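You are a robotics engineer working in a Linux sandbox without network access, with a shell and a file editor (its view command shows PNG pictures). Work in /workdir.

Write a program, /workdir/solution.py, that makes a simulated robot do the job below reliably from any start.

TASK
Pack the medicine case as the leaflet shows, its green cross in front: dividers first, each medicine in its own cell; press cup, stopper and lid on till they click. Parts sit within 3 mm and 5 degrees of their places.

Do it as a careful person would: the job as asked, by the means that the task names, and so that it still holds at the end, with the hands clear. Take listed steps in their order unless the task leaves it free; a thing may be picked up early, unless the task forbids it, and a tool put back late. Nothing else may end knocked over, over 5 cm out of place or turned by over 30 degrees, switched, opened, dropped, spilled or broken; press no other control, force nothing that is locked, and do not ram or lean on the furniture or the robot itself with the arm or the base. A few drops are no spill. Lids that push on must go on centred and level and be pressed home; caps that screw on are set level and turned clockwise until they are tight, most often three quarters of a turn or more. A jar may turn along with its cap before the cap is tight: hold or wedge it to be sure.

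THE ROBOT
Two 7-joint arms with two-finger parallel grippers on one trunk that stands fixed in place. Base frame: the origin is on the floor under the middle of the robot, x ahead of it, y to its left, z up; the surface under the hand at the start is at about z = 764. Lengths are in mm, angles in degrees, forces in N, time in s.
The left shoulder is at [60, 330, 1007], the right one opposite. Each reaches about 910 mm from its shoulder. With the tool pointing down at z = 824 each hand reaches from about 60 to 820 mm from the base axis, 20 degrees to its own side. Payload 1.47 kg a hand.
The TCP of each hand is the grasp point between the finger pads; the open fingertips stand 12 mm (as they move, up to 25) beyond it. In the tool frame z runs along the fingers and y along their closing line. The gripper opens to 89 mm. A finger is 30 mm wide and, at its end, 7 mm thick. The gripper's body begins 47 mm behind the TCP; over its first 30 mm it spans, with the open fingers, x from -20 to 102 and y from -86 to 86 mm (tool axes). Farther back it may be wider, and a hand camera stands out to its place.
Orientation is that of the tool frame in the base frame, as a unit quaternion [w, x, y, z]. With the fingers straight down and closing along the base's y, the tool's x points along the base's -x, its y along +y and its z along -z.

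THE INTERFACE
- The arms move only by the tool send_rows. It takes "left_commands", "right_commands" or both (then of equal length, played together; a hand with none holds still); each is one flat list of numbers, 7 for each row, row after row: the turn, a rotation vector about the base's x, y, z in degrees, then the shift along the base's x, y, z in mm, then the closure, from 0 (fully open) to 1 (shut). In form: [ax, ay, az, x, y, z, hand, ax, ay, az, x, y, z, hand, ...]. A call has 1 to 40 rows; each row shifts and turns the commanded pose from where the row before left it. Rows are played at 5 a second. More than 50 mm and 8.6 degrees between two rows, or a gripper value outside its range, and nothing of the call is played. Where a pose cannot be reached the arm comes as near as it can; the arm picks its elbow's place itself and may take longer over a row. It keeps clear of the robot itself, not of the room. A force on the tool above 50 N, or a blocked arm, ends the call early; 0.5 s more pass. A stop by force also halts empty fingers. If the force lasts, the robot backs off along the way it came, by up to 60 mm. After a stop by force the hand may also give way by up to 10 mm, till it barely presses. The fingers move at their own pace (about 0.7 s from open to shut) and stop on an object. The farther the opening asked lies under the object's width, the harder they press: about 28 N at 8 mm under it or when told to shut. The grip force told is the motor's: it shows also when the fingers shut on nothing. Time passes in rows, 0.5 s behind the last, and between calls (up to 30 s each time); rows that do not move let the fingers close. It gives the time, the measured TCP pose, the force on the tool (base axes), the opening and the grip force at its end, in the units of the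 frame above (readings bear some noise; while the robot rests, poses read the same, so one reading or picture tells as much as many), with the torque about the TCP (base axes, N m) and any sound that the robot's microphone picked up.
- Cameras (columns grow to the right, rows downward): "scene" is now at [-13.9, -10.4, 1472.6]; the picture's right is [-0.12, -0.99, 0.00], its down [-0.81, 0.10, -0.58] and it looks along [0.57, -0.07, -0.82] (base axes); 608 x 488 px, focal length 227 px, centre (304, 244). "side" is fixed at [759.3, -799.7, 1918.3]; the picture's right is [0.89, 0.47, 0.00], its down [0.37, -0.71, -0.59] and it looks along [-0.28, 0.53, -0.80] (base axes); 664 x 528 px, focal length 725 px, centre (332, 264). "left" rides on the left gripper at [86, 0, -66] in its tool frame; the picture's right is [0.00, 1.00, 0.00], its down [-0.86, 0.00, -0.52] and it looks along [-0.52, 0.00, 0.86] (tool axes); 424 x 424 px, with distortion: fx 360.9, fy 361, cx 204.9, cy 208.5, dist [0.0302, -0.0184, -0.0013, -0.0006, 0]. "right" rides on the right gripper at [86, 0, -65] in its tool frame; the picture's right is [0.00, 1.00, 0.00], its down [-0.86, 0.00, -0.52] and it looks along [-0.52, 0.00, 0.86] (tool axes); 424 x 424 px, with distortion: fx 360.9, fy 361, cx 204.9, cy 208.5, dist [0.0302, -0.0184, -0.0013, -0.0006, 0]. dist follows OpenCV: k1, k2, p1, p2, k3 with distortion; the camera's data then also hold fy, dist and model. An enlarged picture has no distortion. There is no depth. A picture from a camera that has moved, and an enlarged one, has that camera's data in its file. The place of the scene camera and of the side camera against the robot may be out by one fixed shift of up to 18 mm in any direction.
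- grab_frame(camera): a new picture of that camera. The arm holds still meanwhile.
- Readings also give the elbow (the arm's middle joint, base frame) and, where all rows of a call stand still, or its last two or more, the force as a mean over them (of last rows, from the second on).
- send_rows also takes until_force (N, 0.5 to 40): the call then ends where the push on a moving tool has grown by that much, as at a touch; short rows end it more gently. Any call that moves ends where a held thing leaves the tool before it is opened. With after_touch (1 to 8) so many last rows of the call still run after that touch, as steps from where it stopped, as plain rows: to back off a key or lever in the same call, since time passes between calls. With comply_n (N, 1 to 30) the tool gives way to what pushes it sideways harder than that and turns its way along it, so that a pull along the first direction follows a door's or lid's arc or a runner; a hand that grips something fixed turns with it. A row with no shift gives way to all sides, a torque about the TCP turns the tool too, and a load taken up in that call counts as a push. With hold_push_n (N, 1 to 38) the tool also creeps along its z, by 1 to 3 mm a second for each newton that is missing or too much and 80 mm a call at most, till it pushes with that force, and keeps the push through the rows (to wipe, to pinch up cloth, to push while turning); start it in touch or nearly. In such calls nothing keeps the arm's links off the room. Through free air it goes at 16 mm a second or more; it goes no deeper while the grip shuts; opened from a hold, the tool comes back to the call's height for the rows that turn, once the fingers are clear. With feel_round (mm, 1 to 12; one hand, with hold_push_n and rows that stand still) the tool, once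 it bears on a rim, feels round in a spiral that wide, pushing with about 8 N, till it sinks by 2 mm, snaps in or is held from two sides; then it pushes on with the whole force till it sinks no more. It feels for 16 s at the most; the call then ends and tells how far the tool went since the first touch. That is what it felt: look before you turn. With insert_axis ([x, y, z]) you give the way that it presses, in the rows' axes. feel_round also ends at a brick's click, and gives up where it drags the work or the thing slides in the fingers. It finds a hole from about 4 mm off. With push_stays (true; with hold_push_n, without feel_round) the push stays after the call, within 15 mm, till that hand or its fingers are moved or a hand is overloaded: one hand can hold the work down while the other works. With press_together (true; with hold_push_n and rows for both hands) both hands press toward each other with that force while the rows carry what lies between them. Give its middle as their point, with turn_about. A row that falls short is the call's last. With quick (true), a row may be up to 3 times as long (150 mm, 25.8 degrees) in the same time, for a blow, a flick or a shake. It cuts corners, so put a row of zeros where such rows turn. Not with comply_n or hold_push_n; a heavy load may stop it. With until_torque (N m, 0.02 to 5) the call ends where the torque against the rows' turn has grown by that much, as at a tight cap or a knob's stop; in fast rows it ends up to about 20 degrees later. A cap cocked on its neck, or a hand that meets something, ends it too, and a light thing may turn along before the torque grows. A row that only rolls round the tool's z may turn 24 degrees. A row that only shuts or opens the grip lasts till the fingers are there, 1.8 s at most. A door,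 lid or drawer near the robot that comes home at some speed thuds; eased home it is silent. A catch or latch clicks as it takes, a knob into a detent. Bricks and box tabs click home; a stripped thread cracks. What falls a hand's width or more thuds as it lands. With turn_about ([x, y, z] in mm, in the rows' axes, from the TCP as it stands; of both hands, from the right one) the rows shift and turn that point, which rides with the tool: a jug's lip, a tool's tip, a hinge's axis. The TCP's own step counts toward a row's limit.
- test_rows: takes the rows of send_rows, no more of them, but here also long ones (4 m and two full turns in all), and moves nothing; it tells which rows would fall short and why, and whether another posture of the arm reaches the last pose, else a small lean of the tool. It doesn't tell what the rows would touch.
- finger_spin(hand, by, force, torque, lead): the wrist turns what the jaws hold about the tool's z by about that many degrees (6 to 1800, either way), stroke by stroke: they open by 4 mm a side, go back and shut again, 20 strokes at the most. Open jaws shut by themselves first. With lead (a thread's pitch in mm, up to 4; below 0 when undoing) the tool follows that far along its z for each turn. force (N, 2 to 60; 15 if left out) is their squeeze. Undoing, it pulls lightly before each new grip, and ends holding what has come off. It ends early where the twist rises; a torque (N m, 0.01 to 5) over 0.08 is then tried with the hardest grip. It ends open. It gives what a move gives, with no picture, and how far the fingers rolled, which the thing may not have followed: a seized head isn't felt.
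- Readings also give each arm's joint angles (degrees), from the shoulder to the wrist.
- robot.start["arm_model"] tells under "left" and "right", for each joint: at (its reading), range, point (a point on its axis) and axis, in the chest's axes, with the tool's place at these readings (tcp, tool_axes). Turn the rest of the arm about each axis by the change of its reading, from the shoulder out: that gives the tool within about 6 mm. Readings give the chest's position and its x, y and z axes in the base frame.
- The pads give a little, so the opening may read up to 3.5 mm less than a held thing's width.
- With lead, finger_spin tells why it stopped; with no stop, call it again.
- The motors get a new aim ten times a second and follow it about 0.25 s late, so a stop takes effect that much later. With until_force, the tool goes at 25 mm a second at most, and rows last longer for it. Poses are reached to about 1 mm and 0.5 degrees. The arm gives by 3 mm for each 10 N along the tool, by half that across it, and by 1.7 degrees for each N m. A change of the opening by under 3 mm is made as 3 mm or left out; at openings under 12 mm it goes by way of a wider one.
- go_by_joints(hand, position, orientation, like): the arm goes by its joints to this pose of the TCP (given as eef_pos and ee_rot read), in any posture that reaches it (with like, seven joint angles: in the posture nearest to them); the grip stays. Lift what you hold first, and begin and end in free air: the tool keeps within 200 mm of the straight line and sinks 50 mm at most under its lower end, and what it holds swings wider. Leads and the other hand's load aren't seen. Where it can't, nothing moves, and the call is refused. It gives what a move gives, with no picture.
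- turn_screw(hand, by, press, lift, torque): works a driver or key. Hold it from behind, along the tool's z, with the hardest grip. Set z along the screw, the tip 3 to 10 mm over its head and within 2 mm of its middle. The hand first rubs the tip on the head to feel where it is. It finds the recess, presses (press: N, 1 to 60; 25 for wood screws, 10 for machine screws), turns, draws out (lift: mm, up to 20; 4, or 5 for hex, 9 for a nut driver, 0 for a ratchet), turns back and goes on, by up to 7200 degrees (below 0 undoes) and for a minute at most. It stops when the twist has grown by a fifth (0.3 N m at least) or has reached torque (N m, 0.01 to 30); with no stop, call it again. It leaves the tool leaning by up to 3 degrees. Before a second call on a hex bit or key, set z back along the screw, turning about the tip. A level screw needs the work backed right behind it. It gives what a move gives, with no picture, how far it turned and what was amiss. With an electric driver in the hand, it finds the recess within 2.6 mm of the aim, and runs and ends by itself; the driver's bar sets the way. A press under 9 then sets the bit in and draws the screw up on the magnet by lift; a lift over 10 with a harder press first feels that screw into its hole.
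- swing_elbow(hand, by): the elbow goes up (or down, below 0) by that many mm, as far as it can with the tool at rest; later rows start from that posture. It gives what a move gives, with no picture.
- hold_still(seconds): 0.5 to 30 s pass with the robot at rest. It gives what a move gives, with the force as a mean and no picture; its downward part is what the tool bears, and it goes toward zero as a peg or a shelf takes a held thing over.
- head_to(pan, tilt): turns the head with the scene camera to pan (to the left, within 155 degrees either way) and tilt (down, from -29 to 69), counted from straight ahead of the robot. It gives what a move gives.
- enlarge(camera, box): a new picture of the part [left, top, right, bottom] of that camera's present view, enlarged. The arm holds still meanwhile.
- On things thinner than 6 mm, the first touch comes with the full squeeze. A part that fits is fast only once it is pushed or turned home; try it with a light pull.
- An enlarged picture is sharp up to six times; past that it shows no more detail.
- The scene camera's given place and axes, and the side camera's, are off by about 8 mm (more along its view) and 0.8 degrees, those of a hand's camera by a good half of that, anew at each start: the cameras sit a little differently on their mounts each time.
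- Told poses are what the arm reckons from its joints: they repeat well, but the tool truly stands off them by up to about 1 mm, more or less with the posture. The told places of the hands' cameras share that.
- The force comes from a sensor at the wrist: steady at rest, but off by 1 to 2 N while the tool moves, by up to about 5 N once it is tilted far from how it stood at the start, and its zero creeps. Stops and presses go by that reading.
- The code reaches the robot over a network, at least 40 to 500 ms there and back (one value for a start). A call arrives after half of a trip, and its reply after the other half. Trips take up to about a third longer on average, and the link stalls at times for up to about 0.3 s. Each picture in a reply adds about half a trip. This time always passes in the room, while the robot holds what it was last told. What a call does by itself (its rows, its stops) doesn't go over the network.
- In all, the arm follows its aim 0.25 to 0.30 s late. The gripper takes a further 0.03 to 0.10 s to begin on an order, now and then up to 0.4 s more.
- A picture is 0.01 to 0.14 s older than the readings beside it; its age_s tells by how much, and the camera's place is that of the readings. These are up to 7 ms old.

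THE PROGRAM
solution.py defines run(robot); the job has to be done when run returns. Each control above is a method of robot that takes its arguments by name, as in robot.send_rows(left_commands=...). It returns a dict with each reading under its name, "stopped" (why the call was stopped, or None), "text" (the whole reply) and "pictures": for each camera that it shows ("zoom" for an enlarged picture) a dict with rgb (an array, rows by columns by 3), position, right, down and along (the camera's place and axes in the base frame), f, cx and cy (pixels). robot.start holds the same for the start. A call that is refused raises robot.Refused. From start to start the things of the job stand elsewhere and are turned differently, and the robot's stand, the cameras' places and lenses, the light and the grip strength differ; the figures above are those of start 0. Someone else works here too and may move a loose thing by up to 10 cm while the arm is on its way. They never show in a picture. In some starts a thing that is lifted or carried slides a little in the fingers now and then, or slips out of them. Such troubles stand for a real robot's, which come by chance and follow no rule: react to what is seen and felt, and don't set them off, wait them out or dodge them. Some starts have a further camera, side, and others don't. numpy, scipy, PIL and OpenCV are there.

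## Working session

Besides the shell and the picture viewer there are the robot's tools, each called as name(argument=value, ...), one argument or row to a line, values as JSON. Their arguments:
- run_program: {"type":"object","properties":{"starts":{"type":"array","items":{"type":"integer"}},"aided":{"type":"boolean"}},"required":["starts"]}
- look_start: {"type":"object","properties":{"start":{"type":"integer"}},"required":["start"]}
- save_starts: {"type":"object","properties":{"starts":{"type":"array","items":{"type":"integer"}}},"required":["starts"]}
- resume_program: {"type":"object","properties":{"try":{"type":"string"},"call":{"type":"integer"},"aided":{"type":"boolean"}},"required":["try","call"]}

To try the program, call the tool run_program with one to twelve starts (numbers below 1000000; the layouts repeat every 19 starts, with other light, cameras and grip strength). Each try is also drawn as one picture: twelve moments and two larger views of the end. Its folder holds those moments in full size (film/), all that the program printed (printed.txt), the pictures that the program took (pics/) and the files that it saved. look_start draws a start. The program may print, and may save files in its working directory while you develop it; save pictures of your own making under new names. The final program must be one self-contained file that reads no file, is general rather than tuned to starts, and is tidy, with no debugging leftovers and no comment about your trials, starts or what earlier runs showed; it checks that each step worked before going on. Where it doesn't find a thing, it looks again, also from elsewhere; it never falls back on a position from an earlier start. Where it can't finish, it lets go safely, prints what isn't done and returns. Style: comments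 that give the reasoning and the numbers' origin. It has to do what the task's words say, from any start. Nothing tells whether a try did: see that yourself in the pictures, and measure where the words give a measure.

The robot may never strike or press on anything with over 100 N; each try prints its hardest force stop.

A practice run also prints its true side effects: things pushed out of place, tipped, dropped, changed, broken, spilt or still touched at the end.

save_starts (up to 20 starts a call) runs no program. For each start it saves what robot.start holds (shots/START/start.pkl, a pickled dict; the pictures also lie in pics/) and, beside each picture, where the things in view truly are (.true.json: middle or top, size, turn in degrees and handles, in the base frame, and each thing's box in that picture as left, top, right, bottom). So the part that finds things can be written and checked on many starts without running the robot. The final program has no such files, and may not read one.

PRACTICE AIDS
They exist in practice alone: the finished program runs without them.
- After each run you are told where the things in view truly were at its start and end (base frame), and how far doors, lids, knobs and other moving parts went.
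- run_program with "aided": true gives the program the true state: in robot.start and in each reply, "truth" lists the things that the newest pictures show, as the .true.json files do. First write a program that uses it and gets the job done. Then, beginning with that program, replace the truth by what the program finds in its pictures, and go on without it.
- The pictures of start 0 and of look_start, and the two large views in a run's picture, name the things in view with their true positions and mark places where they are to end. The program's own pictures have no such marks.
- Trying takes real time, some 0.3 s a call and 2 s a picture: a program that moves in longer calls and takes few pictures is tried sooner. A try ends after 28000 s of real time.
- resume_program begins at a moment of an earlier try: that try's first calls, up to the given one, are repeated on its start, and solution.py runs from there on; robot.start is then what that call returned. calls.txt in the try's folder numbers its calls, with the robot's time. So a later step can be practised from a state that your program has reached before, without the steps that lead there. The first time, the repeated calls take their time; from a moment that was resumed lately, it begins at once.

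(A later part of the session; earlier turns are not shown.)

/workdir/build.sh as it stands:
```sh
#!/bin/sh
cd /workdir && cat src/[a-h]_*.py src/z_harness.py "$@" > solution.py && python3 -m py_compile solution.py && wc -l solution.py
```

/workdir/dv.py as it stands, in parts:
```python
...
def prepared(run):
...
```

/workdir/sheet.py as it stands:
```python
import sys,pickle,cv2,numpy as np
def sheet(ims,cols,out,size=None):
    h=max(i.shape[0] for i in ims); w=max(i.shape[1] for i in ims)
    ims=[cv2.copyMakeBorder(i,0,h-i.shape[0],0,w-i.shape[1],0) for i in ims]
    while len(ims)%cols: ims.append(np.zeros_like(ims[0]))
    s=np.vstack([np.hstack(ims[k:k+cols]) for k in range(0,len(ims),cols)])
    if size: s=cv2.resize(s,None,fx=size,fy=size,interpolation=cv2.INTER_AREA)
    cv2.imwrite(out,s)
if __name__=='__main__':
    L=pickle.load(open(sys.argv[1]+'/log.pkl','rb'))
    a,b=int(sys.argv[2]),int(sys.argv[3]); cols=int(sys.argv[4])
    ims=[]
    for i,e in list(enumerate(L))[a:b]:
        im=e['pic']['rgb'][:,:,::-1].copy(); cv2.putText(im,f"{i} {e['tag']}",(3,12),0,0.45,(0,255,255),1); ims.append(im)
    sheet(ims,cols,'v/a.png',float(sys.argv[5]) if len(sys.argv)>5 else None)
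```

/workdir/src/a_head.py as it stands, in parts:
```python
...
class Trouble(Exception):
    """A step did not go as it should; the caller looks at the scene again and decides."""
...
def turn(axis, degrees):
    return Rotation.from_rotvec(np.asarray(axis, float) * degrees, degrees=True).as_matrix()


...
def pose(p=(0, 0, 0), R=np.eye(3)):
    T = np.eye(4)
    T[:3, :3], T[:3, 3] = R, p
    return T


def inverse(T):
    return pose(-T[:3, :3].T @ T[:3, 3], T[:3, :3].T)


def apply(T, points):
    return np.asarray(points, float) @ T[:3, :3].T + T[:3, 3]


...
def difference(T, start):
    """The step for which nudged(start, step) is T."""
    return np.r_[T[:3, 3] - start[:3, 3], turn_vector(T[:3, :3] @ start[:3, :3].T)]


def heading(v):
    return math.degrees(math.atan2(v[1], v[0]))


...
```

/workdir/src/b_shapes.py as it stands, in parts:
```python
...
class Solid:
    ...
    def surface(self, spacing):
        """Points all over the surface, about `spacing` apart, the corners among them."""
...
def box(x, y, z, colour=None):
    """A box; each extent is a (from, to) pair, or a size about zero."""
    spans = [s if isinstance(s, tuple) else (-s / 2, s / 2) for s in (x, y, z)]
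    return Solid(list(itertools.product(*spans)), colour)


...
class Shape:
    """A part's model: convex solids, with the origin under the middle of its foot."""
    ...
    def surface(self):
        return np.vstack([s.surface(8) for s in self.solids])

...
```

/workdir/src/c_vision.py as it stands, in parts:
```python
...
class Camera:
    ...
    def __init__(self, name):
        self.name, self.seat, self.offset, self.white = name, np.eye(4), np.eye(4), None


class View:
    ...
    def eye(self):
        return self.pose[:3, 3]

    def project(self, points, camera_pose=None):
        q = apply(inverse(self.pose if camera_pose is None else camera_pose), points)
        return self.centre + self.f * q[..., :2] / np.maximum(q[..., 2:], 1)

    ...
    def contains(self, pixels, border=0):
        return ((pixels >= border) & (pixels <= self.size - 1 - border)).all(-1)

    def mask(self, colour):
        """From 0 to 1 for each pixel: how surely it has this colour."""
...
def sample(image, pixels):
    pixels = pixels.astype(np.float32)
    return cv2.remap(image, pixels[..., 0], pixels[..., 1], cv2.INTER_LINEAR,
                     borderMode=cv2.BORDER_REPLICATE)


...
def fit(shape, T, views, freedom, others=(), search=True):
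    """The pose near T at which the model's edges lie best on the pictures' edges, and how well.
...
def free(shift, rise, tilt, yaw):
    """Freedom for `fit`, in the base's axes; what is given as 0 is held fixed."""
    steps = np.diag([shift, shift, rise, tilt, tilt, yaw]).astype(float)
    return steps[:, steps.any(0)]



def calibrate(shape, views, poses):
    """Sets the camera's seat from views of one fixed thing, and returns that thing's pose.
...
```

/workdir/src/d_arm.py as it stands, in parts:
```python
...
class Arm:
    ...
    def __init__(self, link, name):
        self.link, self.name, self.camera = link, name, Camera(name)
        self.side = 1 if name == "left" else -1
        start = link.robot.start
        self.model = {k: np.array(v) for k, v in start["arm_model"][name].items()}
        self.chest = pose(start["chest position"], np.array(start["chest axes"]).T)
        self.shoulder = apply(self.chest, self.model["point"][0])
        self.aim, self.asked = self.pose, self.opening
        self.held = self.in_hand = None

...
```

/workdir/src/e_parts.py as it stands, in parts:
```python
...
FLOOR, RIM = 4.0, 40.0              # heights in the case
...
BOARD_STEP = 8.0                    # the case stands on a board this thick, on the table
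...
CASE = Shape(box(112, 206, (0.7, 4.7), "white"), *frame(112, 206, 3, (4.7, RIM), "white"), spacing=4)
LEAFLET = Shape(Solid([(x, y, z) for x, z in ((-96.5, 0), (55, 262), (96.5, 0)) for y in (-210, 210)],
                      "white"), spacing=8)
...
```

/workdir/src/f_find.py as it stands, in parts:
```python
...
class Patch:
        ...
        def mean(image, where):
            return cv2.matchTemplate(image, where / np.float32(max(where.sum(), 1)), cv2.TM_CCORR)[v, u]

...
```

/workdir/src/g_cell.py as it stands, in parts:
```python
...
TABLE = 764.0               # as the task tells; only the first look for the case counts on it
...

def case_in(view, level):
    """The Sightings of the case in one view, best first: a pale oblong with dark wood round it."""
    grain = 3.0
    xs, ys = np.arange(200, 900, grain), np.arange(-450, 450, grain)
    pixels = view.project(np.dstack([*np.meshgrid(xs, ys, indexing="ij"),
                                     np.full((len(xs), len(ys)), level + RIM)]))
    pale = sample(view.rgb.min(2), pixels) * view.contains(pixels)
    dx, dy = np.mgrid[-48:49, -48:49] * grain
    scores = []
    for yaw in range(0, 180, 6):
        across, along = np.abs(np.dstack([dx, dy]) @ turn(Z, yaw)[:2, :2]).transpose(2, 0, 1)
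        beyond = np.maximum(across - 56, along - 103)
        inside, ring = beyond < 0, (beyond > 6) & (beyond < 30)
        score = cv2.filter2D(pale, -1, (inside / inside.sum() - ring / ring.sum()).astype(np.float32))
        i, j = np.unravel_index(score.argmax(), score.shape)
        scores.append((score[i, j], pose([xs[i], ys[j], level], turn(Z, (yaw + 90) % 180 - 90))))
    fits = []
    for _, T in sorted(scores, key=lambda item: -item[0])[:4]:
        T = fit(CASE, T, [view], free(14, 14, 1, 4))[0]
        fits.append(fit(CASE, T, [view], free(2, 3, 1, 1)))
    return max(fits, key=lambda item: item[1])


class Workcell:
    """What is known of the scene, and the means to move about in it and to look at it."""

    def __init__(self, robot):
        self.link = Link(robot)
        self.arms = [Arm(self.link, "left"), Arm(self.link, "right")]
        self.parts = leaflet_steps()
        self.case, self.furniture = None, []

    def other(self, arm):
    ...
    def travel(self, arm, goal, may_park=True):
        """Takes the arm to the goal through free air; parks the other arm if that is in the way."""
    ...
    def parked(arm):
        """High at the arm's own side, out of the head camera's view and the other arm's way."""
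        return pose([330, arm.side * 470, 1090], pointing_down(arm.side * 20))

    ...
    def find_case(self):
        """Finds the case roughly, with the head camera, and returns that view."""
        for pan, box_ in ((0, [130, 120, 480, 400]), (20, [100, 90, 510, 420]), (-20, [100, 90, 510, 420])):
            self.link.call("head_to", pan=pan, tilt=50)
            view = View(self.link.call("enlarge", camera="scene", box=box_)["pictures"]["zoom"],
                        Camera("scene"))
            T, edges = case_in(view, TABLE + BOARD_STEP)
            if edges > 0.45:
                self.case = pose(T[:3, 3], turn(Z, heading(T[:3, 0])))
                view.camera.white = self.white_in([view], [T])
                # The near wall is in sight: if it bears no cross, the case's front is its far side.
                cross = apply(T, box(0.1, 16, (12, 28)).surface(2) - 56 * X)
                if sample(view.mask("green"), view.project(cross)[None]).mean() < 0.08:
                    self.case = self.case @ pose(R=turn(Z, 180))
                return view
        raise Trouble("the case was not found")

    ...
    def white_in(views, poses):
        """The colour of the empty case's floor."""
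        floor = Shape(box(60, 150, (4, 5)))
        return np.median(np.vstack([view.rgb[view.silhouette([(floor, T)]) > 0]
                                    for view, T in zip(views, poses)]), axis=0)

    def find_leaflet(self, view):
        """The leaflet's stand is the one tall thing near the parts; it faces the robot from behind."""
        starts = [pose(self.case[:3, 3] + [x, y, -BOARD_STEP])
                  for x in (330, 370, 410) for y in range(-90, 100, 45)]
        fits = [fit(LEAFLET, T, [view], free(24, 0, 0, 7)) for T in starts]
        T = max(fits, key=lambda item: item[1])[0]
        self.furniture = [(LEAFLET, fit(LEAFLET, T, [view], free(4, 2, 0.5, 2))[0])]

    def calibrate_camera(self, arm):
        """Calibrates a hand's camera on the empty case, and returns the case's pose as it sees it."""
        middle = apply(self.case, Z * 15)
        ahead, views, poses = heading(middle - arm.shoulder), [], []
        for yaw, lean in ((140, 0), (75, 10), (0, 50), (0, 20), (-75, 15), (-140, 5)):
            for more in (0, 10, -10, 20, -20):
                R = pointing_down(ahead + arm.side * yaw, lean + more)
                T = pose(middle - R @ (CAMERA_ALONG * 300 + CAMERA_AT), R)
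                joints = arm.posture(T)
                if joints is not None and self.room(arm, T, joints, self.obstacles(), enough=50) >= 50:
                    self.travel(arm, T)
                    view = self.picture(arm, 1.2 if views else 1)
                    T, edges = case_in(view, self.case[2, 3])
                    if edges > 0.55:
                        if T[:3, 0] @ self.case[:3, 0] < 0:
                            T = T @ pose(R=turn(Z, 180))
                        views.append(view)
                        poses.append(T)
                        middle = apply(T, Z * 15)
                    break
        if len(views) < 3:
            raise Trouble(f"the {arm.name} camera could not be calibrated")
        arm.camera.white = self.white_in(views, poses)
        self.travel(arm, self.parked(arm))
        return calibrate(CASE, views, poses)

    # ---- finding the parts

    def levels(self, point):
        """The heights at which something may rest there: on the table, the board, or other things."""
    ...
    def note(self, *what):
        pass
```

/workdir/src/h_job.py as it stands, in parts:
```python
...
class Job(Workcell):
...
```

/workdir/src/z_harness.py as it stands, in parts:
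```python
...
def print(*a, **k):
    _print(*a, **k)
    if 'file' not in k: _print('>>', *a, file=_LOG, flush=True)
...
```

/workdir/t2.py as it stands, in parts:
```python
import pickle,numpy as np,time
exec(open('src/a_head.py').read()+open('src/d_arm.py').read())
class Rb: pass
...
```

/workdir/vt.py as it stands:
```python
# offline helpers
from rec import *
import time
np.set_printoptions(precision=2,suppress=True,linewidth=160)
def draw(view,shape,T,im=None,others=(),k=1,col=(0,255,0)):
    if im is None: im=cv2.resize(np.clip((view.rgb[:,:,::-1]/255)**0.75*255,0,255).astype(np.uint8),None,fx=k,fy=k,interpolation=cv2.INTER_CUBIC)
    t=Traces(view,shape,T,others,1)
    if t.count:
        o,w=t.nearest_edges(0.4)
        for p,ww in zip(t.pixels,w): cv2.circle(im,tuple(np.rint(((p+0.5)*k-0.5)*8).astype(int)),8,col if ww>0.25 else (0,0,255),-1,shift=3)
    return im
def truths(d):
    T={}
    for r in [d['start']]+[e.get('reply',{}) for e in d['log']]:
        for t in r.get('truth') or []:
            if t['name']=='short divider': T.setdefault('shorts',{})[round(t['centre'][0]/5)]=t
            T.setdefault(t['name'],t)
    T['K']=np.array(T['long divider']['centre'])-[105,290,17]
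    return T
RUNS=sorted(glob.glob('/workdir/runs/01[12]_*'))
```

```bash
cd /workdir && cat src/h_job.py src/z_harness.py; cat t15.py; cat dv.py; cat rec.py
```

```text
# ---------------------------------------------------------------------------------- the job

NEAR_ENOUGH, STRAIGHT_ENOUGH = 1.9, 3.0     # of the 3 mm and 5 degrees; the rest is for measuring
HOVER = 45.0                                # takes the fingertips clear of any part that they held
HARDEST_PUSH = 46.0                         # push fits take up to 45 N; at 50 N the robot stops
STIFFNESS = 3.3                             # N per mm along the tool, as the interface tells

# A tool pose at a part: its cost, the pose, the part's pose (as turned) and the fingers' opening.
Stance = collections.namedtuple("Stance", "cost tool at opening")
Plan = collections.namedtuple("Plan", "cost arm hold grip take goal")


def grip_pose(hold, lean):
    """The tool's pose in the part's frame."""
    R = pointing_down(hold.yaw, lean)
    return pose(hold.point + R[:, 2] * (hold.bite - fingertip(hold.width)), R)


def way_out(tool):
    """Upward, as nearly as the fingers can go without moving sideways against the part."""
    return unit(Z - tool[:3, 1] * tool[2, 1])


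class Job(Workcell):

    # ---- planning

    def stance(self, arm, part, T, hold, grip, obstacles, bound=np.inf, lift=HOVER):
        """The best way to have the part at T in this grip, among those its symmetry allows."""
        if part.kind == "round" and tilt(T) > 0.5:     # so that one of them closes level
            T = T @ pose(R=turn(Z, heading(T[2, :2])))
        options = []
        for at in (T @ S for S in part.symmetries):
            tool = at @ grip
            lean, slope = angle_between(tool[:3, 2], -Z), abs(90 - angle_between(tool[:3, 1], Z))
            if lean < 76 and slope < 36:
                options.append(((lean / 22) ** 1.5 + (slope / 10) ** 2, tool, at))
        best = None
        for cost, tool, at in sorted(options, key=lambda item: item[0]):
            if cost >= bound:
                break
            above = shifted(tool, way_out(tool) * lift)
            joints = arm.posture(tool)
            if joints is None or arm.posture(above) is None:
                continue
            cost += (joints[6] / 150) ** 4 + max(0, arm.stretch(above) - 600) / 60
            # The fingers open 9 mm a side where they can, else 4.5; while the opening is small,
            # their tips stand lower.
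            for extra, penalty in ((18, 0), (9, 1)):
                opening = min(max(hold.width + extra, 14), FULL_OPENING)
                room = min(self.room(arm, shifted(tool, way_out(tool) * rise), joints, obstacles, w, 6)
                           for rise, w in ((0, hold.width), (0, opening), (20, opening), (40, opening)))
                if room > 1.2 and cost + penalty + 0.5 * (6 - room) < bound:
                    best = Stance(cost + penalty + 0.5 * (6 - room), tool, at, opening)
                    bound = best.cost
        return best

    def plan(self, part, T, goals, arms):
        """The best Plan to bring the part from T to the first of the goals that can be reached."""
        obstacles, takes = self.obstacles(part), []
        for arm, hold, lean in itertools.product(arms, part.holds, range(-110, 111, 10)):
            grip = grip_pose(hold, lean)
            fingers = apply(grip, gripper(round(hold.width + 1))[2])
            if clearance(fingers, [(part.shape, np.eye(4))], 1) > 0:
                take = self.stance(arm, part, T, hold, grip, obstacles)
                if take:
                    takes.append((take.cost + hold.cost + 3 * (arm is not arms[0]), arm, hold, grip, take))
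        for goal in goals:
            best = None
            for cost, arm, hold, grip, take in sorted(takes, key=lambda item: item[0]):
                bound = best.cost - cost if best else np.inf
                put = self.stance(arm, part, goal, hold, grip, obstacles, bound, lift=100)
                if put:
                    best = Plan(cost + put.cost, arm, hold, grip, take, goal)
            if best:
                return best
        return None

    def free_spots(self, part, near):
        """Points on the board with room round them, the nearest first."""
        things = self.things(part)
        spots = [apply(self.case, [x, y, 0]) for x in range(-70, 190, 35) for y in range(-375, 380, 50)]
        spots = [p for p in spots if clearance(p[None] + Z * 10, things, 99) > part.shape.radius + 15]
        return sorted(spots, key=lambda p: np.linalg.norm(p - near))

    def choose_move(self, part):
        """Straight to its place if it can be; else to a free spot, standing, or lying a better way."""
        near = apply(part.pose, part.shape.middle)
        arms = self.arms_by_distance(near)
        plan = self.plan(part, part.pose, [self.goal(part)], arms)
        if plan and (tilt(part.pose) < 45 or plan.cost < 9):
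            return plan, True
        spots = self.free_spots(part, near)[:14]
        plan = self.plan(part, part.pose, [pose(p) for p in spots], arms)
        if plan:
            return plan, False
        raise Trouble(f"there is no way to take the {part.name}")

    def goal(self, part):
        return (self.case if part.base is None else part.base.pose) @ part.goal

    # ---- taking and placing

    def take(self, part, plan):
        arm, tool = plan.arm, plan.take.tool
        out = way_out(tool)
        self.travel(arm, shifted(tool, out * HOVER))
        # A last look from just above: someone may have moved it.
        view, others = self.picture(arm), self.things(part)
        seen = judge(part, fit(part.shape, part.pose, [view], free(3, 0.5, 0, 1), others)[0], [view], others)
        self.note("hover", part, seen)
        if merit(seen) < 0.55 or gap_between(part, seen.pose, part.pose) > 3:
            raise Trouble(f"the {part.name} is not where it was")
        arm.open_to(plan.take.opening)
        if arm.move(tool, step=5, touch=5):
            arm.move(shifted(tool, out * HOVER), step=15)
            raise Trouble(f"the fingers met something at the {part.name}")
        arm.open_to(plan.hold.width - plan.hold.squeeze)
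        self.note("closed", part, arm.opening, float(arm.reading("gripper_force")))
        if not self.grips(arm, plan.hold):
            arm.open_to(plan.take.opening)
            arm.move(shifted(tool, out * HOVER), step=15)
            raise Trouble(f"the fingers did not close on the {part.name}")
        if part.kind == "divider" and gap_between(part, part.pose, self.case) > 130:
            self.furniture.append((Shape(box(46, 1.3 * part.shape.radius, (0, 12))), part.pose))   # its rack
        arm.held, arm.hold, arm.in_hand = part, plan.hold, inverse(plan.grip)
        arm.move(shifted(tool, Z * 15), step=8)
        arm.move(shifted(tool, Z * HOVER), step=15)

    @staticmethod
    def grips(arm, hold):
        """The pads give by up to 3.5 mm, and the motor pushes only against something."""
        return -4.3 < arm.opening - hold.width < 2 and arm.opening > 0.4 and arm.reading("gripper_force") > 2

    def watch(self, arm, goal):
        """Brings the other hand's camera to see the held part from the side; False if it can't."""
        part, tool = arm.held, goal @ inverse(arm.in_hand)
        points = np.vstack([apply(shifted(goal, Z * z), part.shape.surface[::7]) for z in (part.entry, 80)])
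        screens = self.things() + [(gripper(round(arm.opening))[1], shifted(tool, Z * 80))]

        def cost(sight):
            return (part.kind == "divider") * 12 * max(0, 0.45 - abs(sight @ goal[:3, 0]))

        for distance in (420, 520):
            try:
                self.face(self.other(arm), points, distance, 52, cost, screens, may_park=False)
                return 0.55 * distance / (part.shape.radius + 45)
            except Trouble:
                pass
        return None

    def measure_held(self, arm, zoom):
        """Finds how the part sits in the fingers now. Between the pads it can slide and swing."""
        part = arm.held
        self.link.call("hold_still", seconds=0.5)
        views = [self.picture(arm)] + ([self.picture(self.other(arm), zoom)] if zoom else [])
        tool, others = arm.pose, self.things()
        freedom = np.kron(np.eye(2), tool[:3, :3]) * [4, 0.6, 4, 1, 5, 1]

        def fitted(in_hand):
            return judge(part, fit(part.shape, tool @ in_hand, views, freedom, others)[0], views, others)

        best = fitted(arm.in_hand)
        slid = difference(inverse(tool) @ best.pose, arm.in_hand)
        if best.edges < 0.5 or np.abs(slid).max() > 2.5:
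            pivot = pose(apply(arm.in_hand, arm.hold.point))
            for x, z, swing in itertools.product((-6, 0, 6), (0, 7), (-24, -12, 0, 12, 24)):
                start = nudged(pivot, np.array([x, 0, z, 0, swing, 0])) @ inverse(pivot) @ arm.in_hand
                best = max(best, fitted(start), key=merit)
        self.note("held", part, best, difference(inverse(tool) @ best.pose, arm.in_hand))
        if merit(best) < 0.55 or not self.grips(arm, arm.hold):
            raise Trouble(f"the {part.name} is not to be seen in the fingers")
        arm.in_hand = inverse(tool) @ best.pose
        return views

    def put(self, arm, goal, for_good):
        """Carries the held part over the goal, lines it up by sight, and sets it down by feel."""
        part = arm.held
        put = self.stance(arm, part, goal, arm.hold, inverse(arm.in_hand), self.obstacles(), lift=100)
        if put is None:
            raise Trouble(f"the {part.name} can't be set down the way it is held")
        goal, turned = put.at, inverse(goal) @ put.at
        high = next((z for z in range(30, 100, 10) if clearance(
            apply(shifted(goal, Z * z), part.shape.surface), self.obstacles(), 20) >= 20), 100)
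        self.travel(arm, shifted(put.tool, Z * high))
        zoom = self.watch(arm, goal)
        entry = part.entry + 4 if for_good else 8
        for attempt in range(5):
            for height in ((high, entry) if attempt == 0 else (entry,)):
                views = self.measure_held(arm, zoom)
                if for_good:
                    self.check_base(part, views, arm.pose @ arm.in_hand)
                    goal = self.goal(part) @ turned
                tool = goal @ inverse(arm.in_hand)
                if height == high:
                    joints = arm.posture(tool, margin=0.3)
                    if joints is None or self.room(arm, tool, joints, self.obstacles(), put.opening) < 0.5:
                        raise Trouble(f"the {part.name} has slid too far in the fingers")
                    arm.move(shifted(tool, Z * high), step=15)
                    if arm.move(shifted(tool, Z * entry), step=5, touch=4):
                        arm.move(shifted(tool, Z * high), step=15)
                        raise Trouble(f"the {part.name} met something on its way down")
            unloaded = arm.force[2]
            arm.move(shifted(tool, Z * entry))
            if not arm.move(shifted(tool, Z * 4), step=2.5, touch=4):
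                arm.move(shifted(tool, Z * -3), step=1, touch=4)
            short = arm.pose[2, 3] - tool[2, 3]
            self.note("down", part, short, arm.force - [0, 0, unloaded], difference(arm.pose, tool))
            if short < (4.5 if part.clicks and for_good else 2):
                break
            arm.move(shifted(tool, Z * entry), step=10)
        else:
            raise Trouble(f"the {part.name} does not go in")
        if part.clicks and for_good:
            part.clicked = self.press(arm, unloaded, tool[2, 3] - 4, 30)
        part.pose = goal
        self.let_go(arm, put.opening)

    def check_base(self, part, views, held_at):
        """Refits what the part goes onto in the same views, so that the arms' errors cancel."""
        if part.base is None:
            others = self.things()[1:] + [(part.shape, held_at)]
            self.case = fit(CASE, self.case, views, free(0.15, 0.05, 0, 0.03), others, search=False)[0]
        else:
            others = self.things(part.base) + [(part.shape, held_at)]
            part.base.pose = fit(*part.base.thing, views, free(1.2, 0.3, 0, 0), others)[0]

    def let_go(self, arm, opening):
        arm.open_to(opening)
        arm.held = None
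        arm.move(shifted(arm.aim, way_out(arm.aim) * 20), step=8)
        arm.move(shifted(arm.aim, way_out(arm.aim) * (HOVER - 20)), step=15)

    # ---- pressing home

    def press(self, arm, unloaded, lowest, most):
        """Pushes down harder and harder until it clicks (True), up to `most` N or down to `lowest`."""
        sounds = len(self.link.sounds)
        for _ in range(30):
            push = arm.force[2] - unloaded
            self.note("press", None, round(push, 1), round(arm.pose[2, 3] - lowest - 4, 1), self.link.sounds[sounds:])
            if len(self.link.sounds) > sounds or push > most - 0.7 or arm.pose[2, 3] < lowest:
                break
            deeper = shifted(arm.aim, -Z * min(1.5, (most - push) / STIFFNESS))
            arm.move(deeper, deeper, deeper)        # rows at rest give the force as a mean
        arm.move(shifted(arm.aim, Z * max(arm.pose[2, 3] - arm.aim[2, 3], 0)), step=3)
        return len(self.link.sounds) > sounds

    def press_with_fingertips(self, part):
        top = apply(part.pose, Z * part.shape.points[:, 2].max())
        hold = Hold(None, 1, 0, 0, 0, 0)
        for arm in self.arms_by_distance(top):
            options = [pose(top + Z * fingertip(0), pointing_down(yaw)) for yaw in range(0, 360, 90)]
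            for tool in sorted(options, key=lambda T: np.linalg.norm(difference(T, arm.aim)[3:])):
                joints = arm.posture(shifted(tool, Z * 25), margin=0.6)
                if joints is None or self.room(arm, tool, joints, self.obstacles(part), 1) < 2:
                    continue
                self.travel(arm, shifted(tool, Z * 25))
                arm.open_to(0)
                unloaded = arm.force[2]
                if arm.move(shifted(tool, Z * -4), step=2, touch=4):
                    part.clicked = self.press(arm, unloaded, tool[2, 3] - 8, HARDEST_PUSH)
                return arm.move(shifted(tool, Z * 25), step=10)
        raise Trouble(f"the {part.name} is out of reach for pressing")

    # ---- the steps

    def is_home(self, part, slack=0.0):
        """Whether the part is at its place, or no more than `slack` above it."""
        goal = self.goal(part)
        off = apply(part.pose, part.shape.middle) - apply(goal, part.shape.middle)
        off[2] -= np.clip(off[2], 0, slack)
        self.note("off", part, off, turn_between(part, part.pose, goal))
        return (np.linalg.norm(off) < NEAR_ENOUGH + slack / 4
                and turn_between(part, part.pose, goal) < STRAIGHT_ENOUGH + slack)

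    def advance(self, part):
        """Measures the part and does the next thing that it needs."""
        self.locate(part)
        if part.clicks and not part.clicked and self.is_home(part, slack=5):
            self.press_with_fingertips(part)
        elif self.is_home(part):
            part.packed = True
        else:
            part.clicked = False
            plan, for_good = self.choose_move(part)
            self.note("plan", part, plan.arm.name, round(plan.cost, 1), plan.hold.width, for_good,
                      round(angle_between(plan.take.tool[:3, 2], -Z)))
            self.take(part, plan)
            self.put(plan.arm, plan.goal, for_good)

    def pack(self):
        self.get_ready()
        self.survey()
        for part in self.parts:
            for _ in range(6):
                if not part.packed:
                    try:
                        self.advance(part)
                    except Trouble as trouble:
                        print(f"{part.name}: {trouble}")
                        if any(arm.held for arm in self.arms):
                            return
        for arm in self.arms:
            self.travel(arm, self.parked(arm))


def run(robot):
    Job(robot).pack()


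# ---- development harness: records every call for offline replay
import pickle as _pickle, time as _time, traceback as _tb
np.set_printoptions(precision=1, suppress=True, linewidth=200)
_run = run
_LOG = open('log.txt', 'w')
class _Rec:
    def __init__(s, robot):
        s.r = robot; s.Refused = robot.Refused; s.start = robot.start; s.log = []; s.tag = ''; s.truth = {}; s.views = []
    def __getattr__(s, name):
        def f(**kw):
            try: rep = getattr(s.r, name)(**kw)
            except s.Refused as e:
                s.log.append(dict(call=name, kw=kw, refused=str(e), tag=s.tag)); raise
            keep = dict(rep)
            keep['pictures'] = {c: dict(p, rgb=cv2.imencode('.png', p['rgb'], [cv2.IMWRITE_PNG_COMPRESSION, 1])[1]) for c, p in rep.get('pictures', {}).items()}
            s.log.append(dict(call=name, kw=kw, reply=keep, tag=s.tag))
            if rep.get('stopped') and 'as much as' not in rep['stopped']: print('  [c%d stopped] %s' % (len(s.log), rep['stopped']), file=_LOG)
            if rep.get('heard'): print('  [c%d heard] %s' % (len(s.log), rep['heard']), file=_LOG)
            return rep
        return f
def _fmt(x):
    if isinstance(x, Sighting): return 'at %s tilt %.1f e%.2f c%.2f s%.1f' % (x.pose[:3, 3], tilt(x.pose), x.edges, x.colour, x.seen)
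    if isinstance(x, float): return '%.1f' % x
    return str(x)
def _note(self, what, part, *more):
    rec = self.link.robot; rec.tag = what + ' ' + (part.name if part else '')
    print('c%d t%.0f %s %s' % (len(rec.log), self.link.readings['t'], rec.tag, ' '.join(map(_fmt, more))), file=_LOG, flush=True)
Workcell.note = _note
_print = print
def print(*a, **k):
    _print(*a, **k)
    if 'file' not in k: _print('>>', *a, file=_LOG, flush=True)
def run(robot):
    rec = _Rec(robot); t0 = _time.time()
    try: _run(rec)
    except Exception: print(_tb.format_exc()[-900:])
    finally:
        _pickle.dump(dict(start=rec.start, log=rec.log), open('rec.pkl', 'wb'))
        print('wall %.0f s, cpu %.0f s, %d calls, %d pictures' % (_time.time() - t0, _time.process_time(), len(rec.log), sum(len(e.get('reply', {}).get('pictures', {})) for e in rec.log)))
        _LOG.close()
exec(open('dv.py').read())
class R:
    Refused=Exception
for run in RUNS:
    d,Tt,P,cams=prepared(run); r=R(); r.start=d['start']; J=Job(r); t0=time.time()
    v=[e['view'] for e in P if e['tag']=='headzoom'][0]
    T,e=case_in(v,772); J.case=T; v.camera.white=J.white_in([v],[T])
    cross = apply(T, box(0.1, 16, (12, 28)).surface(2) - 56 * X)
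    g=sample(v.mask("green"), v.project(cross)[None]).mean()
    J.case=cams['right'].K; v.camera.offset=J.case@inverse(pose(T[:3,3],turn(Z,heading(T[:3,0])))); J.find_leaflet(v); L=J.furniture[0][1]; l=Tt.get('medicine leaflet')
    print(run[-2:],difference(T,J.case),'%.2f green %.2f'%(e,g),'leaflet',l and (L[:2,3]-l['centre'][:2],round(heading(L[:3,0])-l['yaw']-90,1)),'%.1fs'%(time.time()-t0),end=' ')
    print([round(case_in(e['view'],780)[1],2) for e in P if e['tag']=='calib'][::2])
    views=[e['view'] for e in P if e['tag'] in('survey','racks','lid')]; t0=time.time(); J.take_stock(views); out=[]
    for p in J.parts:
        if p.pose is None: out.append(p.name+' NONE'); continue
        c=apply(p.pose,p.shape.middle)
        e=min(np.linalg.norm(c-t['centre']) for t in (Tt['shorts'].values() if 'short' in p.name else [Tt[TN[p.name]]]))
        out.append('%s %.0f'%(p.name[:4],e))
    print('   ',' '.join(out),'%.0fs'%(time.time()-t0),flush=True)
# offline vision helpers: calibrated views of a recorded run
import os
for f in ['a_head','b_shapes','c_vision','d_arm','e_parts','f_find','g_cell','h_job']: exec(open(f'/workdir/src/{f}.py').read())
exec(open('/workdir/vt.py').read())
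TN={'plasters':'plaster carton','tablet tube':'tablet tube','gauze':'gauze roll','syrup':'cough syrup bottle','stopper':'tube stopper','cup':'dosing cup','balm':'balm jar','lotion':'lotion bottle','saline':'saline carton','eye drops':'eye drop bottle','lid':'case lid','long divider':'long divider'}
FING=Shape(box(31,(44,57),(-30,12)),box(31,(-57,-44),(-30,12)))
def prepared(run):
    d=load(run); Tt=truths(d); P=pics(d); K=pose(Tt['K']); cams={c:Camera(c) for c in ('left','right','scene')}
    for e in P:
        g=[]
        if e['cam']!='scene':
            w,x,y,z=e['read'][e['cam']+'_ee_rot']; g=[(FING,pose(e['read'][e['cam']+'_eef_pos'],Rotation.from_quat([x,y,z,w]).as_matrix()))]
        e['view']=View(e['pic'],cams[e['cam']],g)
    cal=pickle.load(open(run+'/cal.pkl','rb'))
    for c in cal: cams[c].seat=cal[c][0]; cams[c].white=(np.exp(np.median(cal[c][2],axis=0))-14).astype(np.float32); cams[c].K=cal[c][1]
    return d,Tt,P,cams
import pickle,cv2,numpy as np,glob,sys
from sheet import sheet
def load(run):
    if not run.startswith(('runs/','/')): run=glob.glob('/workdir/runs/%s*'%run)[0]
    d=pickle.load(open(run+'/rec.pkl','rb'))
    for e in d['log']:
        for p in e.get('reply',{}).get('pictures',{}).values(): p['rgb']=cv2.imdecode(p['rgb'],1)
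    return d
def pics(d):
    read=dict(d['start']); out=[]
    for i,e in enumerate(d['log']):
        r=e.get('reply',{}); read.update(r)
        for c,p in r.get('pictures',{}).items(): out.append(dict(i=i+1,tag=e['tag'],cam=e['kw']['camera'],pic=p,read=dict(read),truth=r.get('truth')))
    return out
if __name__=='__main__':
    P=pics(load(sys.argv[1])); sel=eval('list(range(len(P)))[%s]'%sys.argv[2]) if ':' in sys.argv[2] else eval('['+sys.argv[2]+']')
    ims=[]
    for k in sel:
        e=P[k]; im=e['pic']['rgb'][:,:,::-1].copy()
        if im.shape[1]>424: im=cv2.resize(im,(424,int(424*im.shape[0]/im.shape[1])),interpolation=cv2.INTER_AREA)
        cv2.putText(im,f"{k} c{e['i']} {e['cam'][0]} {e['tag']}",(3,18),0,0.65,(0,255,255),2); ims.append(im)
    sheet(ims,int(sys.argv[3]),'v/a.png',float(sys.argv[4]) if len(sys.argv)>4 else None)
```

```bash
cd /workdir && python3 - <<'E'
import re
p='src/c_vision.py'; s=open(p).read()
s=s.replace('''        self.name, self.seat, self.offset, self.white = name, np.eye(4), np.eye(4), None
''','''        self.name, self.seat, self.offset = name, np.eye(4), np.eye(4)
        self.white = np.float32([200, 195, 185])        # warm white, until the case has been seen
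''')
open(p,'w').write(s)
p='src/g_cell.py'; s=open(p).read()
s=s.replace('''                view.camera.white = self.white_in([view], [T])
''','''                view.camera.white, view.masks = self.white_in([view], [T]), {}
''')
open(p,'w').write(s)
p='src/d_arm.py'; s=open(p).read()
s=s.replace('self.held = self.in_hand = None','self.held = self.hold = self.in_hand = None')
open(p,'w').write(s)
E
timeout 550 python3 t15.py
```

```text
20 [-270.68  521.89   12.6     2.31    0.94   13.08] 0.21 green 0.00 leaflet (array([-3.86,  7.19]), -15.7) 0.7s [0.76, 0.79, 0.73, 0.79, 0.71, 0.79]
    long 3 shor 6 shor 3 shor 4 plas 3 tabl 9 gauz 3 syru 2 stop 2 cup 2 balm 1 loti 2 sali 10 eye  2 lid 2 16s
19 [-2.07  7.26  5.03 -0.38 -0.62 -0.08] 0.62 green 0.28 leaflet (array([4.06, 3.58]), 2.2) 0.8s [0.76, 0.77, 0.77, 0.78, 0.79, 0.77]
    long 1 shor 1 shor 2 shor 1 plas 2 tabl 4 gauz 1 syru 1 stop 2 cup 1 balm 1 loti 3 sali 1 eye  2 lid 2 24s
24 [ 0.57 -3.04 12.48  0.51 -0.76 -0.4 ] 0.62 green 0.00 leaflet (array([1.04, 0.41]), -0.5) 0.8s [0.77, 0.73, 0.75, 0.76, 0.74, 0.78]
    long 5 shor 4 shor 4 shor 4 plas 22 tabl 1 gauz 2 syru 1 stop 2 cup 1 balm 1 loti 2 sali 1 eye  1 lid 2 28s
25 [-19.03  12.09  20.87   0.47  -0.29   0.09] 0.63 green 0.50 leaflet (array([-0.08, -2.95]), -1.8) 0.9s [0.77, 0.78, 0.75, 0.75, 0.77, 0.7]
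    long 3 shor 2 shor 1 shor 2 plas 1 tabl 1 gauz 3 syru 1 stop 2 cup 1 balm 1 loti 1 sali 15 eye  1 lid 2 25s
26 [-10.74   7.69  -7.25   1.77  -0.4    0.61] 0.59 green 0.00 leaflet (array([ 2.92, -0.4 ]), 1.3) 0.7s [0.77, 0.79, 0.78, 0.78, 0.77, 0.79]
    long 3 shor 3 shor 2 shor 3 plas 1 tabl 2 gauz 9 syru 1 stop 2 cup 2 balm 1 loti 6 sali 1 eye  2 lid 2 27s
28 [ 8.66 -1.51 23.59 -0.22 -1.46 -0.81] 0.63 green 0.30 leaflet None 0.8s [0.74, 0.79, 0.76, 0.75, 0.78, 0.78]
    long 2 shor 1 shor 1 shor 1 plas 1 tabl 1 gauz 1 syru 4 stop 2 cup 1 balm 2 loti 1 sali 1 eye  1 lid 3 28s
29 [-17.71  14.17  10.89   1.54   1.12   1.21] 0.61 green 0.14 leaflet None 1.1s [0.74, 0.82, 0.72, 0.46, 0.74, 0.8]
    long 1 shor 3 shor 4 shor 3 plas 2 tabl 4 gauz 8 syru 2 stop 2 cup 3 balm 2 loti 2 sali 2 eye  2 lid 1 28s
33 [-361.71  461.74   -4.39   -1.15    0.29  -36.16] 0.34 green 0.00 leaflet (array([58.81, 42.23]), 7.4) 0.9s [0.73, 0.79, 0.76, 0.8, 0.77, 0.79]
    long 2 shor 1 shor 2 shor 1 plas 1 tabl 2 gauz 2 syru 1 stop 1 cup 1 balm 1 loti 3 sali 18 eye  1 lid 2 57s
34 [-12.07  11.35  26.22  -0.9   -1.21  -1.31] 0.63 green 0.01 leaflet (array([9.37, 9.97]), 0.3) 1.0s [0.75, 0.81, 0.77, 0.73, 0.78, 0.78]
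    long 2 shor 2 shor 4 shor 2 plas 1 tabl 1 gauz 1 syru 1 stop 1 cup 2 balm 4 loti 1 sali 1 eye  6 lid 2 27s
35 [ 4.01 10.24 14.62  0.77 -0.88  0.17] 0.65 green 0.22 leaflet (array([11.11,  0.61]), 1.7) 0.9s [0.78, 0.78, 0.76, 0.8, 0.76, 0.78]
    long 2 shor 2 shor 2 shor 3 plas 1 tabl 1 gauz 3 syru 1 stop 2 cup 2 balm 2 loti 2 sali 1 eye  1 lid 1 27s
36 [-18.77   0.11  13.8   -1.19  -1.41   0.49] 0.64 green 0.00 leaflet (array([-0.11,  2.32]), 3.0) 0.8s [0.83, 0.82, 0.8, 0.78, 0.78, 0.77]
    long 2 shor 2 shor 1 shor 11 plas 20 tabl 2 gauz 1 syru 2 stop 1 cup 2 balm 3 loti 4 sali 3 eye  3 lid 2 26s
```

```bash
cd /workdir && cat > t16.py <<'E'
exec(open('dv.py').read())
ims=[]
for run in RUNS:
    if run[-2:] not in ('20','33','24','26'): continue
    d,Tt,P,cams=prepared(run)
    v=[e['view'] for e in P if e['tag']=='headzoom'][0]
    print(run,[e['kw'] for e in d['log'] if e['tag']=='headzoom'], v.rgb.shape, Tt['K'])
    ims.append(v.rgb[:,:,::-1].astype(np.uint8).copy())
from sheet import sheet
sheet(ims,2,'v/a.png',0.9)
E
rm -f v/a.png; python3 t16.py; cat vt.py
```

```text
/workdir/runs/011_start20 [{'camera': 'scene', 'box': [118, 105, 525, 337]}] (488, 608, 3) [480. -90. 772.]
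/workdir/runs/012_start24 [{'camera': 'scene', 'box': [130, 114, 509, 331]}] (488, 608, 3) [430. -90. 772.]
/workdir/runs/012_start26 [{'camera': 'scene', 'box': [107, 98, 536, 343]}] (488, 608, 3) [480.  60. 772.]
/workdir/runs/012_start33 [{'camera': 'scene', 'box': [84, 80, 565, 355]}] (488, 608, 3) [580. -40. 772.]
# offline helpers
from rec import *
import time
np.set_printoptions(precision=2,suppress=True,linewidth=160)
def draw(view,shape,T,im=None,others=(),k=1,col=(0,255,0)):
    if im is None: im=cv2.resize(np.clip((view.rgb[:,:,::-1]/255)**0.75*255,0,255).astype(np.uint8),None,fx=k,fy=k,interpolation=cv2.INTER_CUBIC)
    t=Traces(view,shape,T,others,1)
    if t.count:
        o,w=t.nearest_edges(0.4)
        for p,ww in zip(t.pixels,w): cv2.circle(im,tuple(np.rint(((p+0.5)*k-0.5)*8).astype(int)),8,col if ww>0.25 else (0,0,255),-1,shift=3)
    return im
def truths(d):
    T={}
    for r in [d['start']]+[e.get('reply',{}) for e in d['log']]:
        for t in r.get('truth') or []:
            if t['name']=='short divider': T.setdefault('shorts',{})[round(t['centre'][0]/5)]=t
            T.setdefault(t['name'],t)
    T['K']=np.array(T['long divider']['centre'])-[105,290,17]
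    return T
RUNS=sorted(glob.glob('/workdir/runs/01[12]_*'))
```

View /workdir/v/a.png

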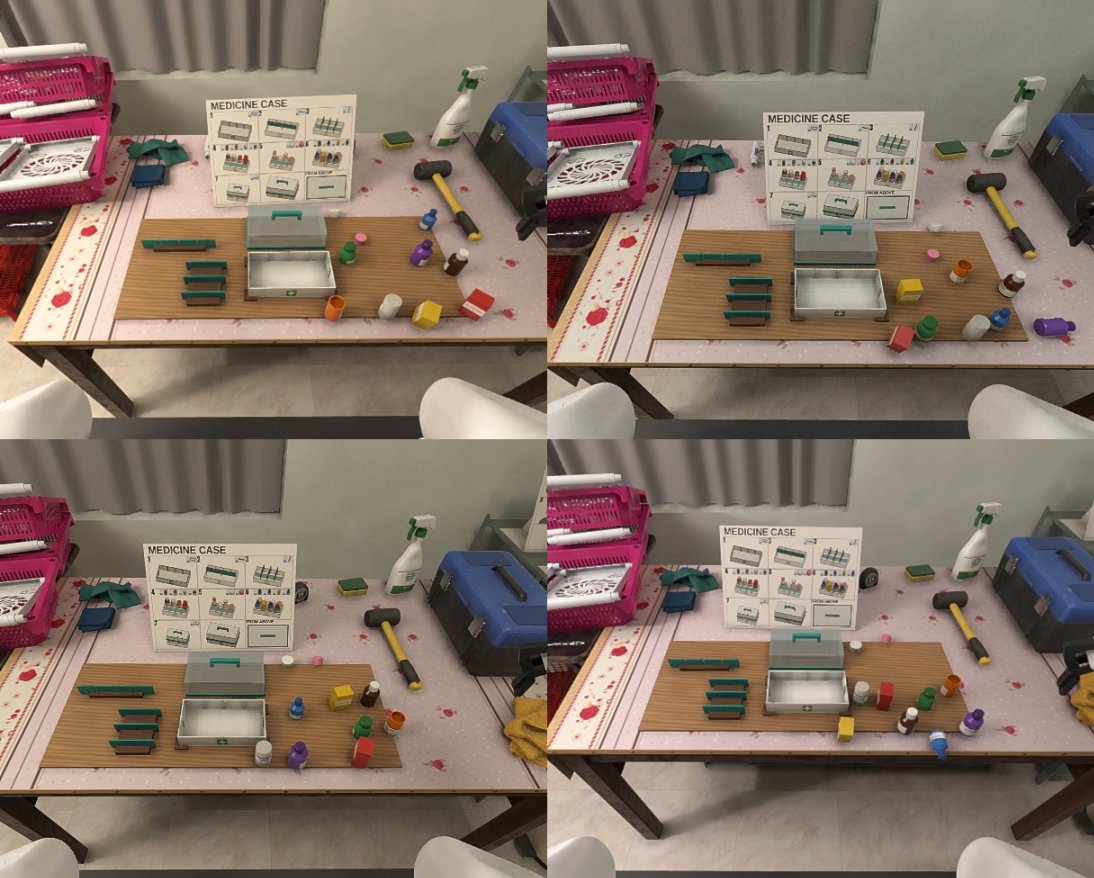

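```bash
cd /workdir && python3 - <<'E'
p='src/g_cell.py'; s=open(p).read()
a=s.index('def case_in('); b=s.index('class Workcell')
s=s[:a]+'''def case_in(view, level):
    """The case's pose in one view, and how well it fits: a pale oblong with dark wood round it."""
    grain, yaws = 3.0, range(-90, 90, 6)
    xs, ys = np.meshgrid(np.arange(250, 900, grain), np.arange(-450, 450, grain), indexing="ij")
    pixels = view.project(np.dstack([xs, ys, np.full(xs.shape, level + RIM)]))
    pale = sample(view.rgb.min(2), pixels) * view.contains(pixels)
    offsets, scores, fits = np.dstack(np.mgrid[-48:49, -48:49]) * grain, [], []
    for yaw in yaws:
        beyond = (np.abs(offsets @ turn(Z, yaw)[:2, :2]) - CASE.points.max(0)[:2]).max(2)
        inside, ring = beyond < 0, (beyond > 6) & (beyond < 30)
        scores.append(cv2.filter2D(pale, -1, np.float32(inside / inside.sum() - ring / ring.sum())))
    scores = np.array(scores)
    for _ in range(3):      # the leaflet and the robot's shoulders are pale as well
        k, i, j = np.unravel_index(scores.argmax(), scores.shape)
        scores[:, np.hypot(xs - xs[i, j], ys - ys[i, j]) < 90] = 0
        for more in (-4, 4):
            T = pose([xs[i, j], ys[i, j], level], turn(Z, yaws[k] + more))
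            T = fit(CASE, T, [view], free(14, 14, 1, 5))[0]
            fits.append(fit(CASE, T, [view], free(2, 3, 1, 1)))
    return max(fits, key=lambda item: item[1])


'''+s[b:]
a=s.index('                # The near wall is in sight'); b=s.index('                return view\n        raise Trouble("the case was not found")')
s=s[:a]+s[b:]
s=s.replace('''        arm.camera.white = self.white_in(views, poses)
        self.travel(arm, self.parked(arm))
        return calibrate(CASE, views, poses)
''','''        arm.camera.white = self.white_in(views, poses)
        self.travel(arm, self.parked(arm))
        case = calibrate(CASE, views, poses)
        self.front = max((pose(R=turn(Z, yaw)) for yaw in (0, 180)), key=lambda front: max(
            sample(v.mask("green"), v.project(apply(case @ front, CROSS))[None]).mean() for v in views))
        return case
''')
s=s.replace('''        self.case, self.furniture = None, []
''','''        self.case = None        # its pose, with x pointing away from the robot
        self.front = None       # half a turn if the green cross is on its far wall, else none
        self.furniture = []
''')
s=s.replace('''                    if edges > 0.55:
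                        if T[:3, 0] @ self.case[:3, 0] < 0:
                            T = T @ pose(R=turn(Z, 180))
                        views.append(view)''','''                    if edges > 0.55:
                        views.append(view)''')
s=s.replace("view.camera.white, view.masks = self.white_in([view], [T]), {}","view.camera.white, view.masks = self.white_in([view], [T]), {}")
s=s.replace('''        arm.camera.white = self.white_in(views, poses)
        self.travel''','''        arm.camera.white = self.white_in(views, poses)
        self.travel''')
open(p,'w').write(s)
p='src/e_parts.py'; s=open(p).read()
s=s.replace('''LEAFLET = Shape(''','''CROSS = box((-56.1, -56), 16, (12, 28)).surface(2)
LEAFLET = Shape(''')
open(p,'w').write(s)
p='src/h_job.py'; s=open(p).read()
s=s.replace("return (self.case if part.base is None else part.base.pose) @ part.goal","return (self.case @ self.front if part.base is None else part.base.pose) @ part.goal")
open(p,'w').write(s)
E
cat > t15.py <<'E'
exec(open('dv.py').read())
class R:
    Refused=Exception
for run in RUNS:
    d,Tt,P,cams=prepared(run); r=R(); r.start=d['start']; J=Job(r); t0=time.time()
    v=[e['view'] for e in P if e['tag']=='headzoom'][0]
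    T,e=case_in(v,772); J.case=T; v.camera.white=J.white_in([v],[T])
    J.case=cams['right'].K; v.camera.offset=J.case@inverse(pose(T[:3,3],turn(Z,heading(T[:3,0])))); J.find_leaflet(v); L=J.furniture[0][1]; l=Tt.get('medicine leaflet')
    print(run[-2:],difference(T,J.case),'%.2f'%(e),'leaflet',l and (L[:2,3]-l['centre'][:2],round(heading(L[:3,0])-l['yaw']-90,1)),'%.1fs'%(time.time()-t0),end=' ')
    cv=[e['view'] for e in P if e['tag']=='calib' and e['cam']=='right']
    print([round(float(max(sample(v.mask("green"), v.project(apply(J.case @ pose(R=turn(Z,y)), CROSS))[None]).mean() for v in cv)),2) for y in (0,180)],[round(case_in(v,780)[1],2) for v in cv])
E
timeout 550 python3 t15.py
```

```text
20 [ 5.   -5.7  13.11  0.37 -2.1   0.2 ] 0.62 leaflet (array([-0.53, -0.68]), 1.8) 0.9s [0.27, 0.0] [0.79, 0.57, 0.71, 0.81, 0.79, 0.79]
19 [-2.58  7.21  5.71 -0.17 -0.63  0.13] 0.62 leaflet (array([4.62, 2.32]), 2.0) 1.0s [0.28, 0.0] [0.78, 0.78, 0.79, 0.78, 0.77, 0.79]
24 [ 1.2  -3.18 11.69  0.32 -0.53 -0.46] 0.60 leaflet (array([-2.35,  1.91]), 0.8) 0.9s [0.29, 0.0] [0.42, 0.78, 0.74, 0.84, 0.78, 0.8]
25 [-21.77  10.6   23.96  -0.61  -0.02  -0.77] 0.62 leaflet (array([2.13, 3.94]), -1.1) 0.9s [0.41, 0.0] [0.75, 0.77, 0.77, 0.54, 0.7]
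26 [-14.07   6.22   2.04   1.1   -2.49   0.58] 0.55 leaflet (array([ 0.09, -0.76]), -1.2) 1.1s [0.21, 0.0] [0.78, 0.78, 0.77, 0.77, 0.79, 0.79]
28 [ 8.78 -1.4  23.19  0.35 -1.18 -0.88] 0.63 leaflet None 0.9s [0.32, 0.0] [0.75, 0.79, 0.78, 0.79, 0.78, 0.81]
29 [-17.6   14.22  10.66   1.49   0.34   1.25] 0.58 leaflet None 0.8s [0.33, 0.0] [0.47, 0.8, 0.74, 0.87, 0.8, 0.8]
33 [-23.03  15.55   5.74   0.54  -0.92   0.07] 0.67 leaflet (array([9.01, 0.77]), 1.2) 0.9s [0.33, 0.0] [0.8, 0.57, 0.77, 0.86, 0.79, 0.81]
34 [-11.86  11.46  26.18  -0.65  -0.98  -1.32] 0.63 leaflet (array([9.17, 9.97]), 0.3) 1.0s [0.39, 0.0] [0.73, 0.78, 0.78, 0.85, 0.78, 0.78]
35 [ 6.18  9.99 12.43  1.19 -1.09  0.57] 0.65 leaflet (array([ 9.6 , -1.62]), 1.3) 1.0s [0.32, 0.0] [0.8, 0.81, 0.76, 0.81, 0.78, 0.8]
36 [-20.96  -0.68  16.72  -0.48  -1.17   0.67] 0.61 leaflet (array([-0.93,  1.41]), 1.7) 0.9s [0.33, 0.0] [0.78, 0.78, 0.78, 0.86, 0.77, 0.79]
```

```bash
cd /workdir && python3 - <<'E'
p='src/g_cell.py'; s=open(p).read()
s=s.replace('''def case_in(view, level):
''','''def case_in(view, level, starts=()):
''')
s=s.replace("offsets, scores, fits = np.dstack(np.mgrid[-48:49, -48:49]) * grain, [], []","offsets, scores, starts = np.dstack(np.mgrid[-48:49, -48:49]) * grain, [], list(starts)")
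s=s.replace('''        for more in (-4, 4):
            T = pose([xs[i, j], ys[i, j], level], turn(Z, yaws[k] + more))
            T = fit(CASE, T, [view], free(14, 14, 1, 5))[0]
            fits.append(fit(CASE, T, [view], free(2, 3, 1, 1)))
    return max(fits, key=lambda item: item[1])
''','''        starts += [pose([xs[i, j], ys[i, j], level], turn(Z, yaws[k] + more)) for more in (-4, 4)]
    rough = [fit(CASE, T, [view], free(14, 14, 1, 5))[0] for T in starts]
    return max((fit(CASE, T, [view], free(2, 3, 1, 1)) for T in rough), key=lambda item: item[1])
''')
s=s.replace('''                    T, edges = case_in(view, self.case[2, 3])
                    if edges > 0.55:''','''                    T, edges = case_in(view, TABLE + BOARD_STEP, poses + [self.case])
                    self.note("calib", None, T[:3, 3], round(edges * 100))
                    if edges > 0.66:''')
open(p,'w').write(s)
E
./build.sh
```

```text
1695 solution.py
```

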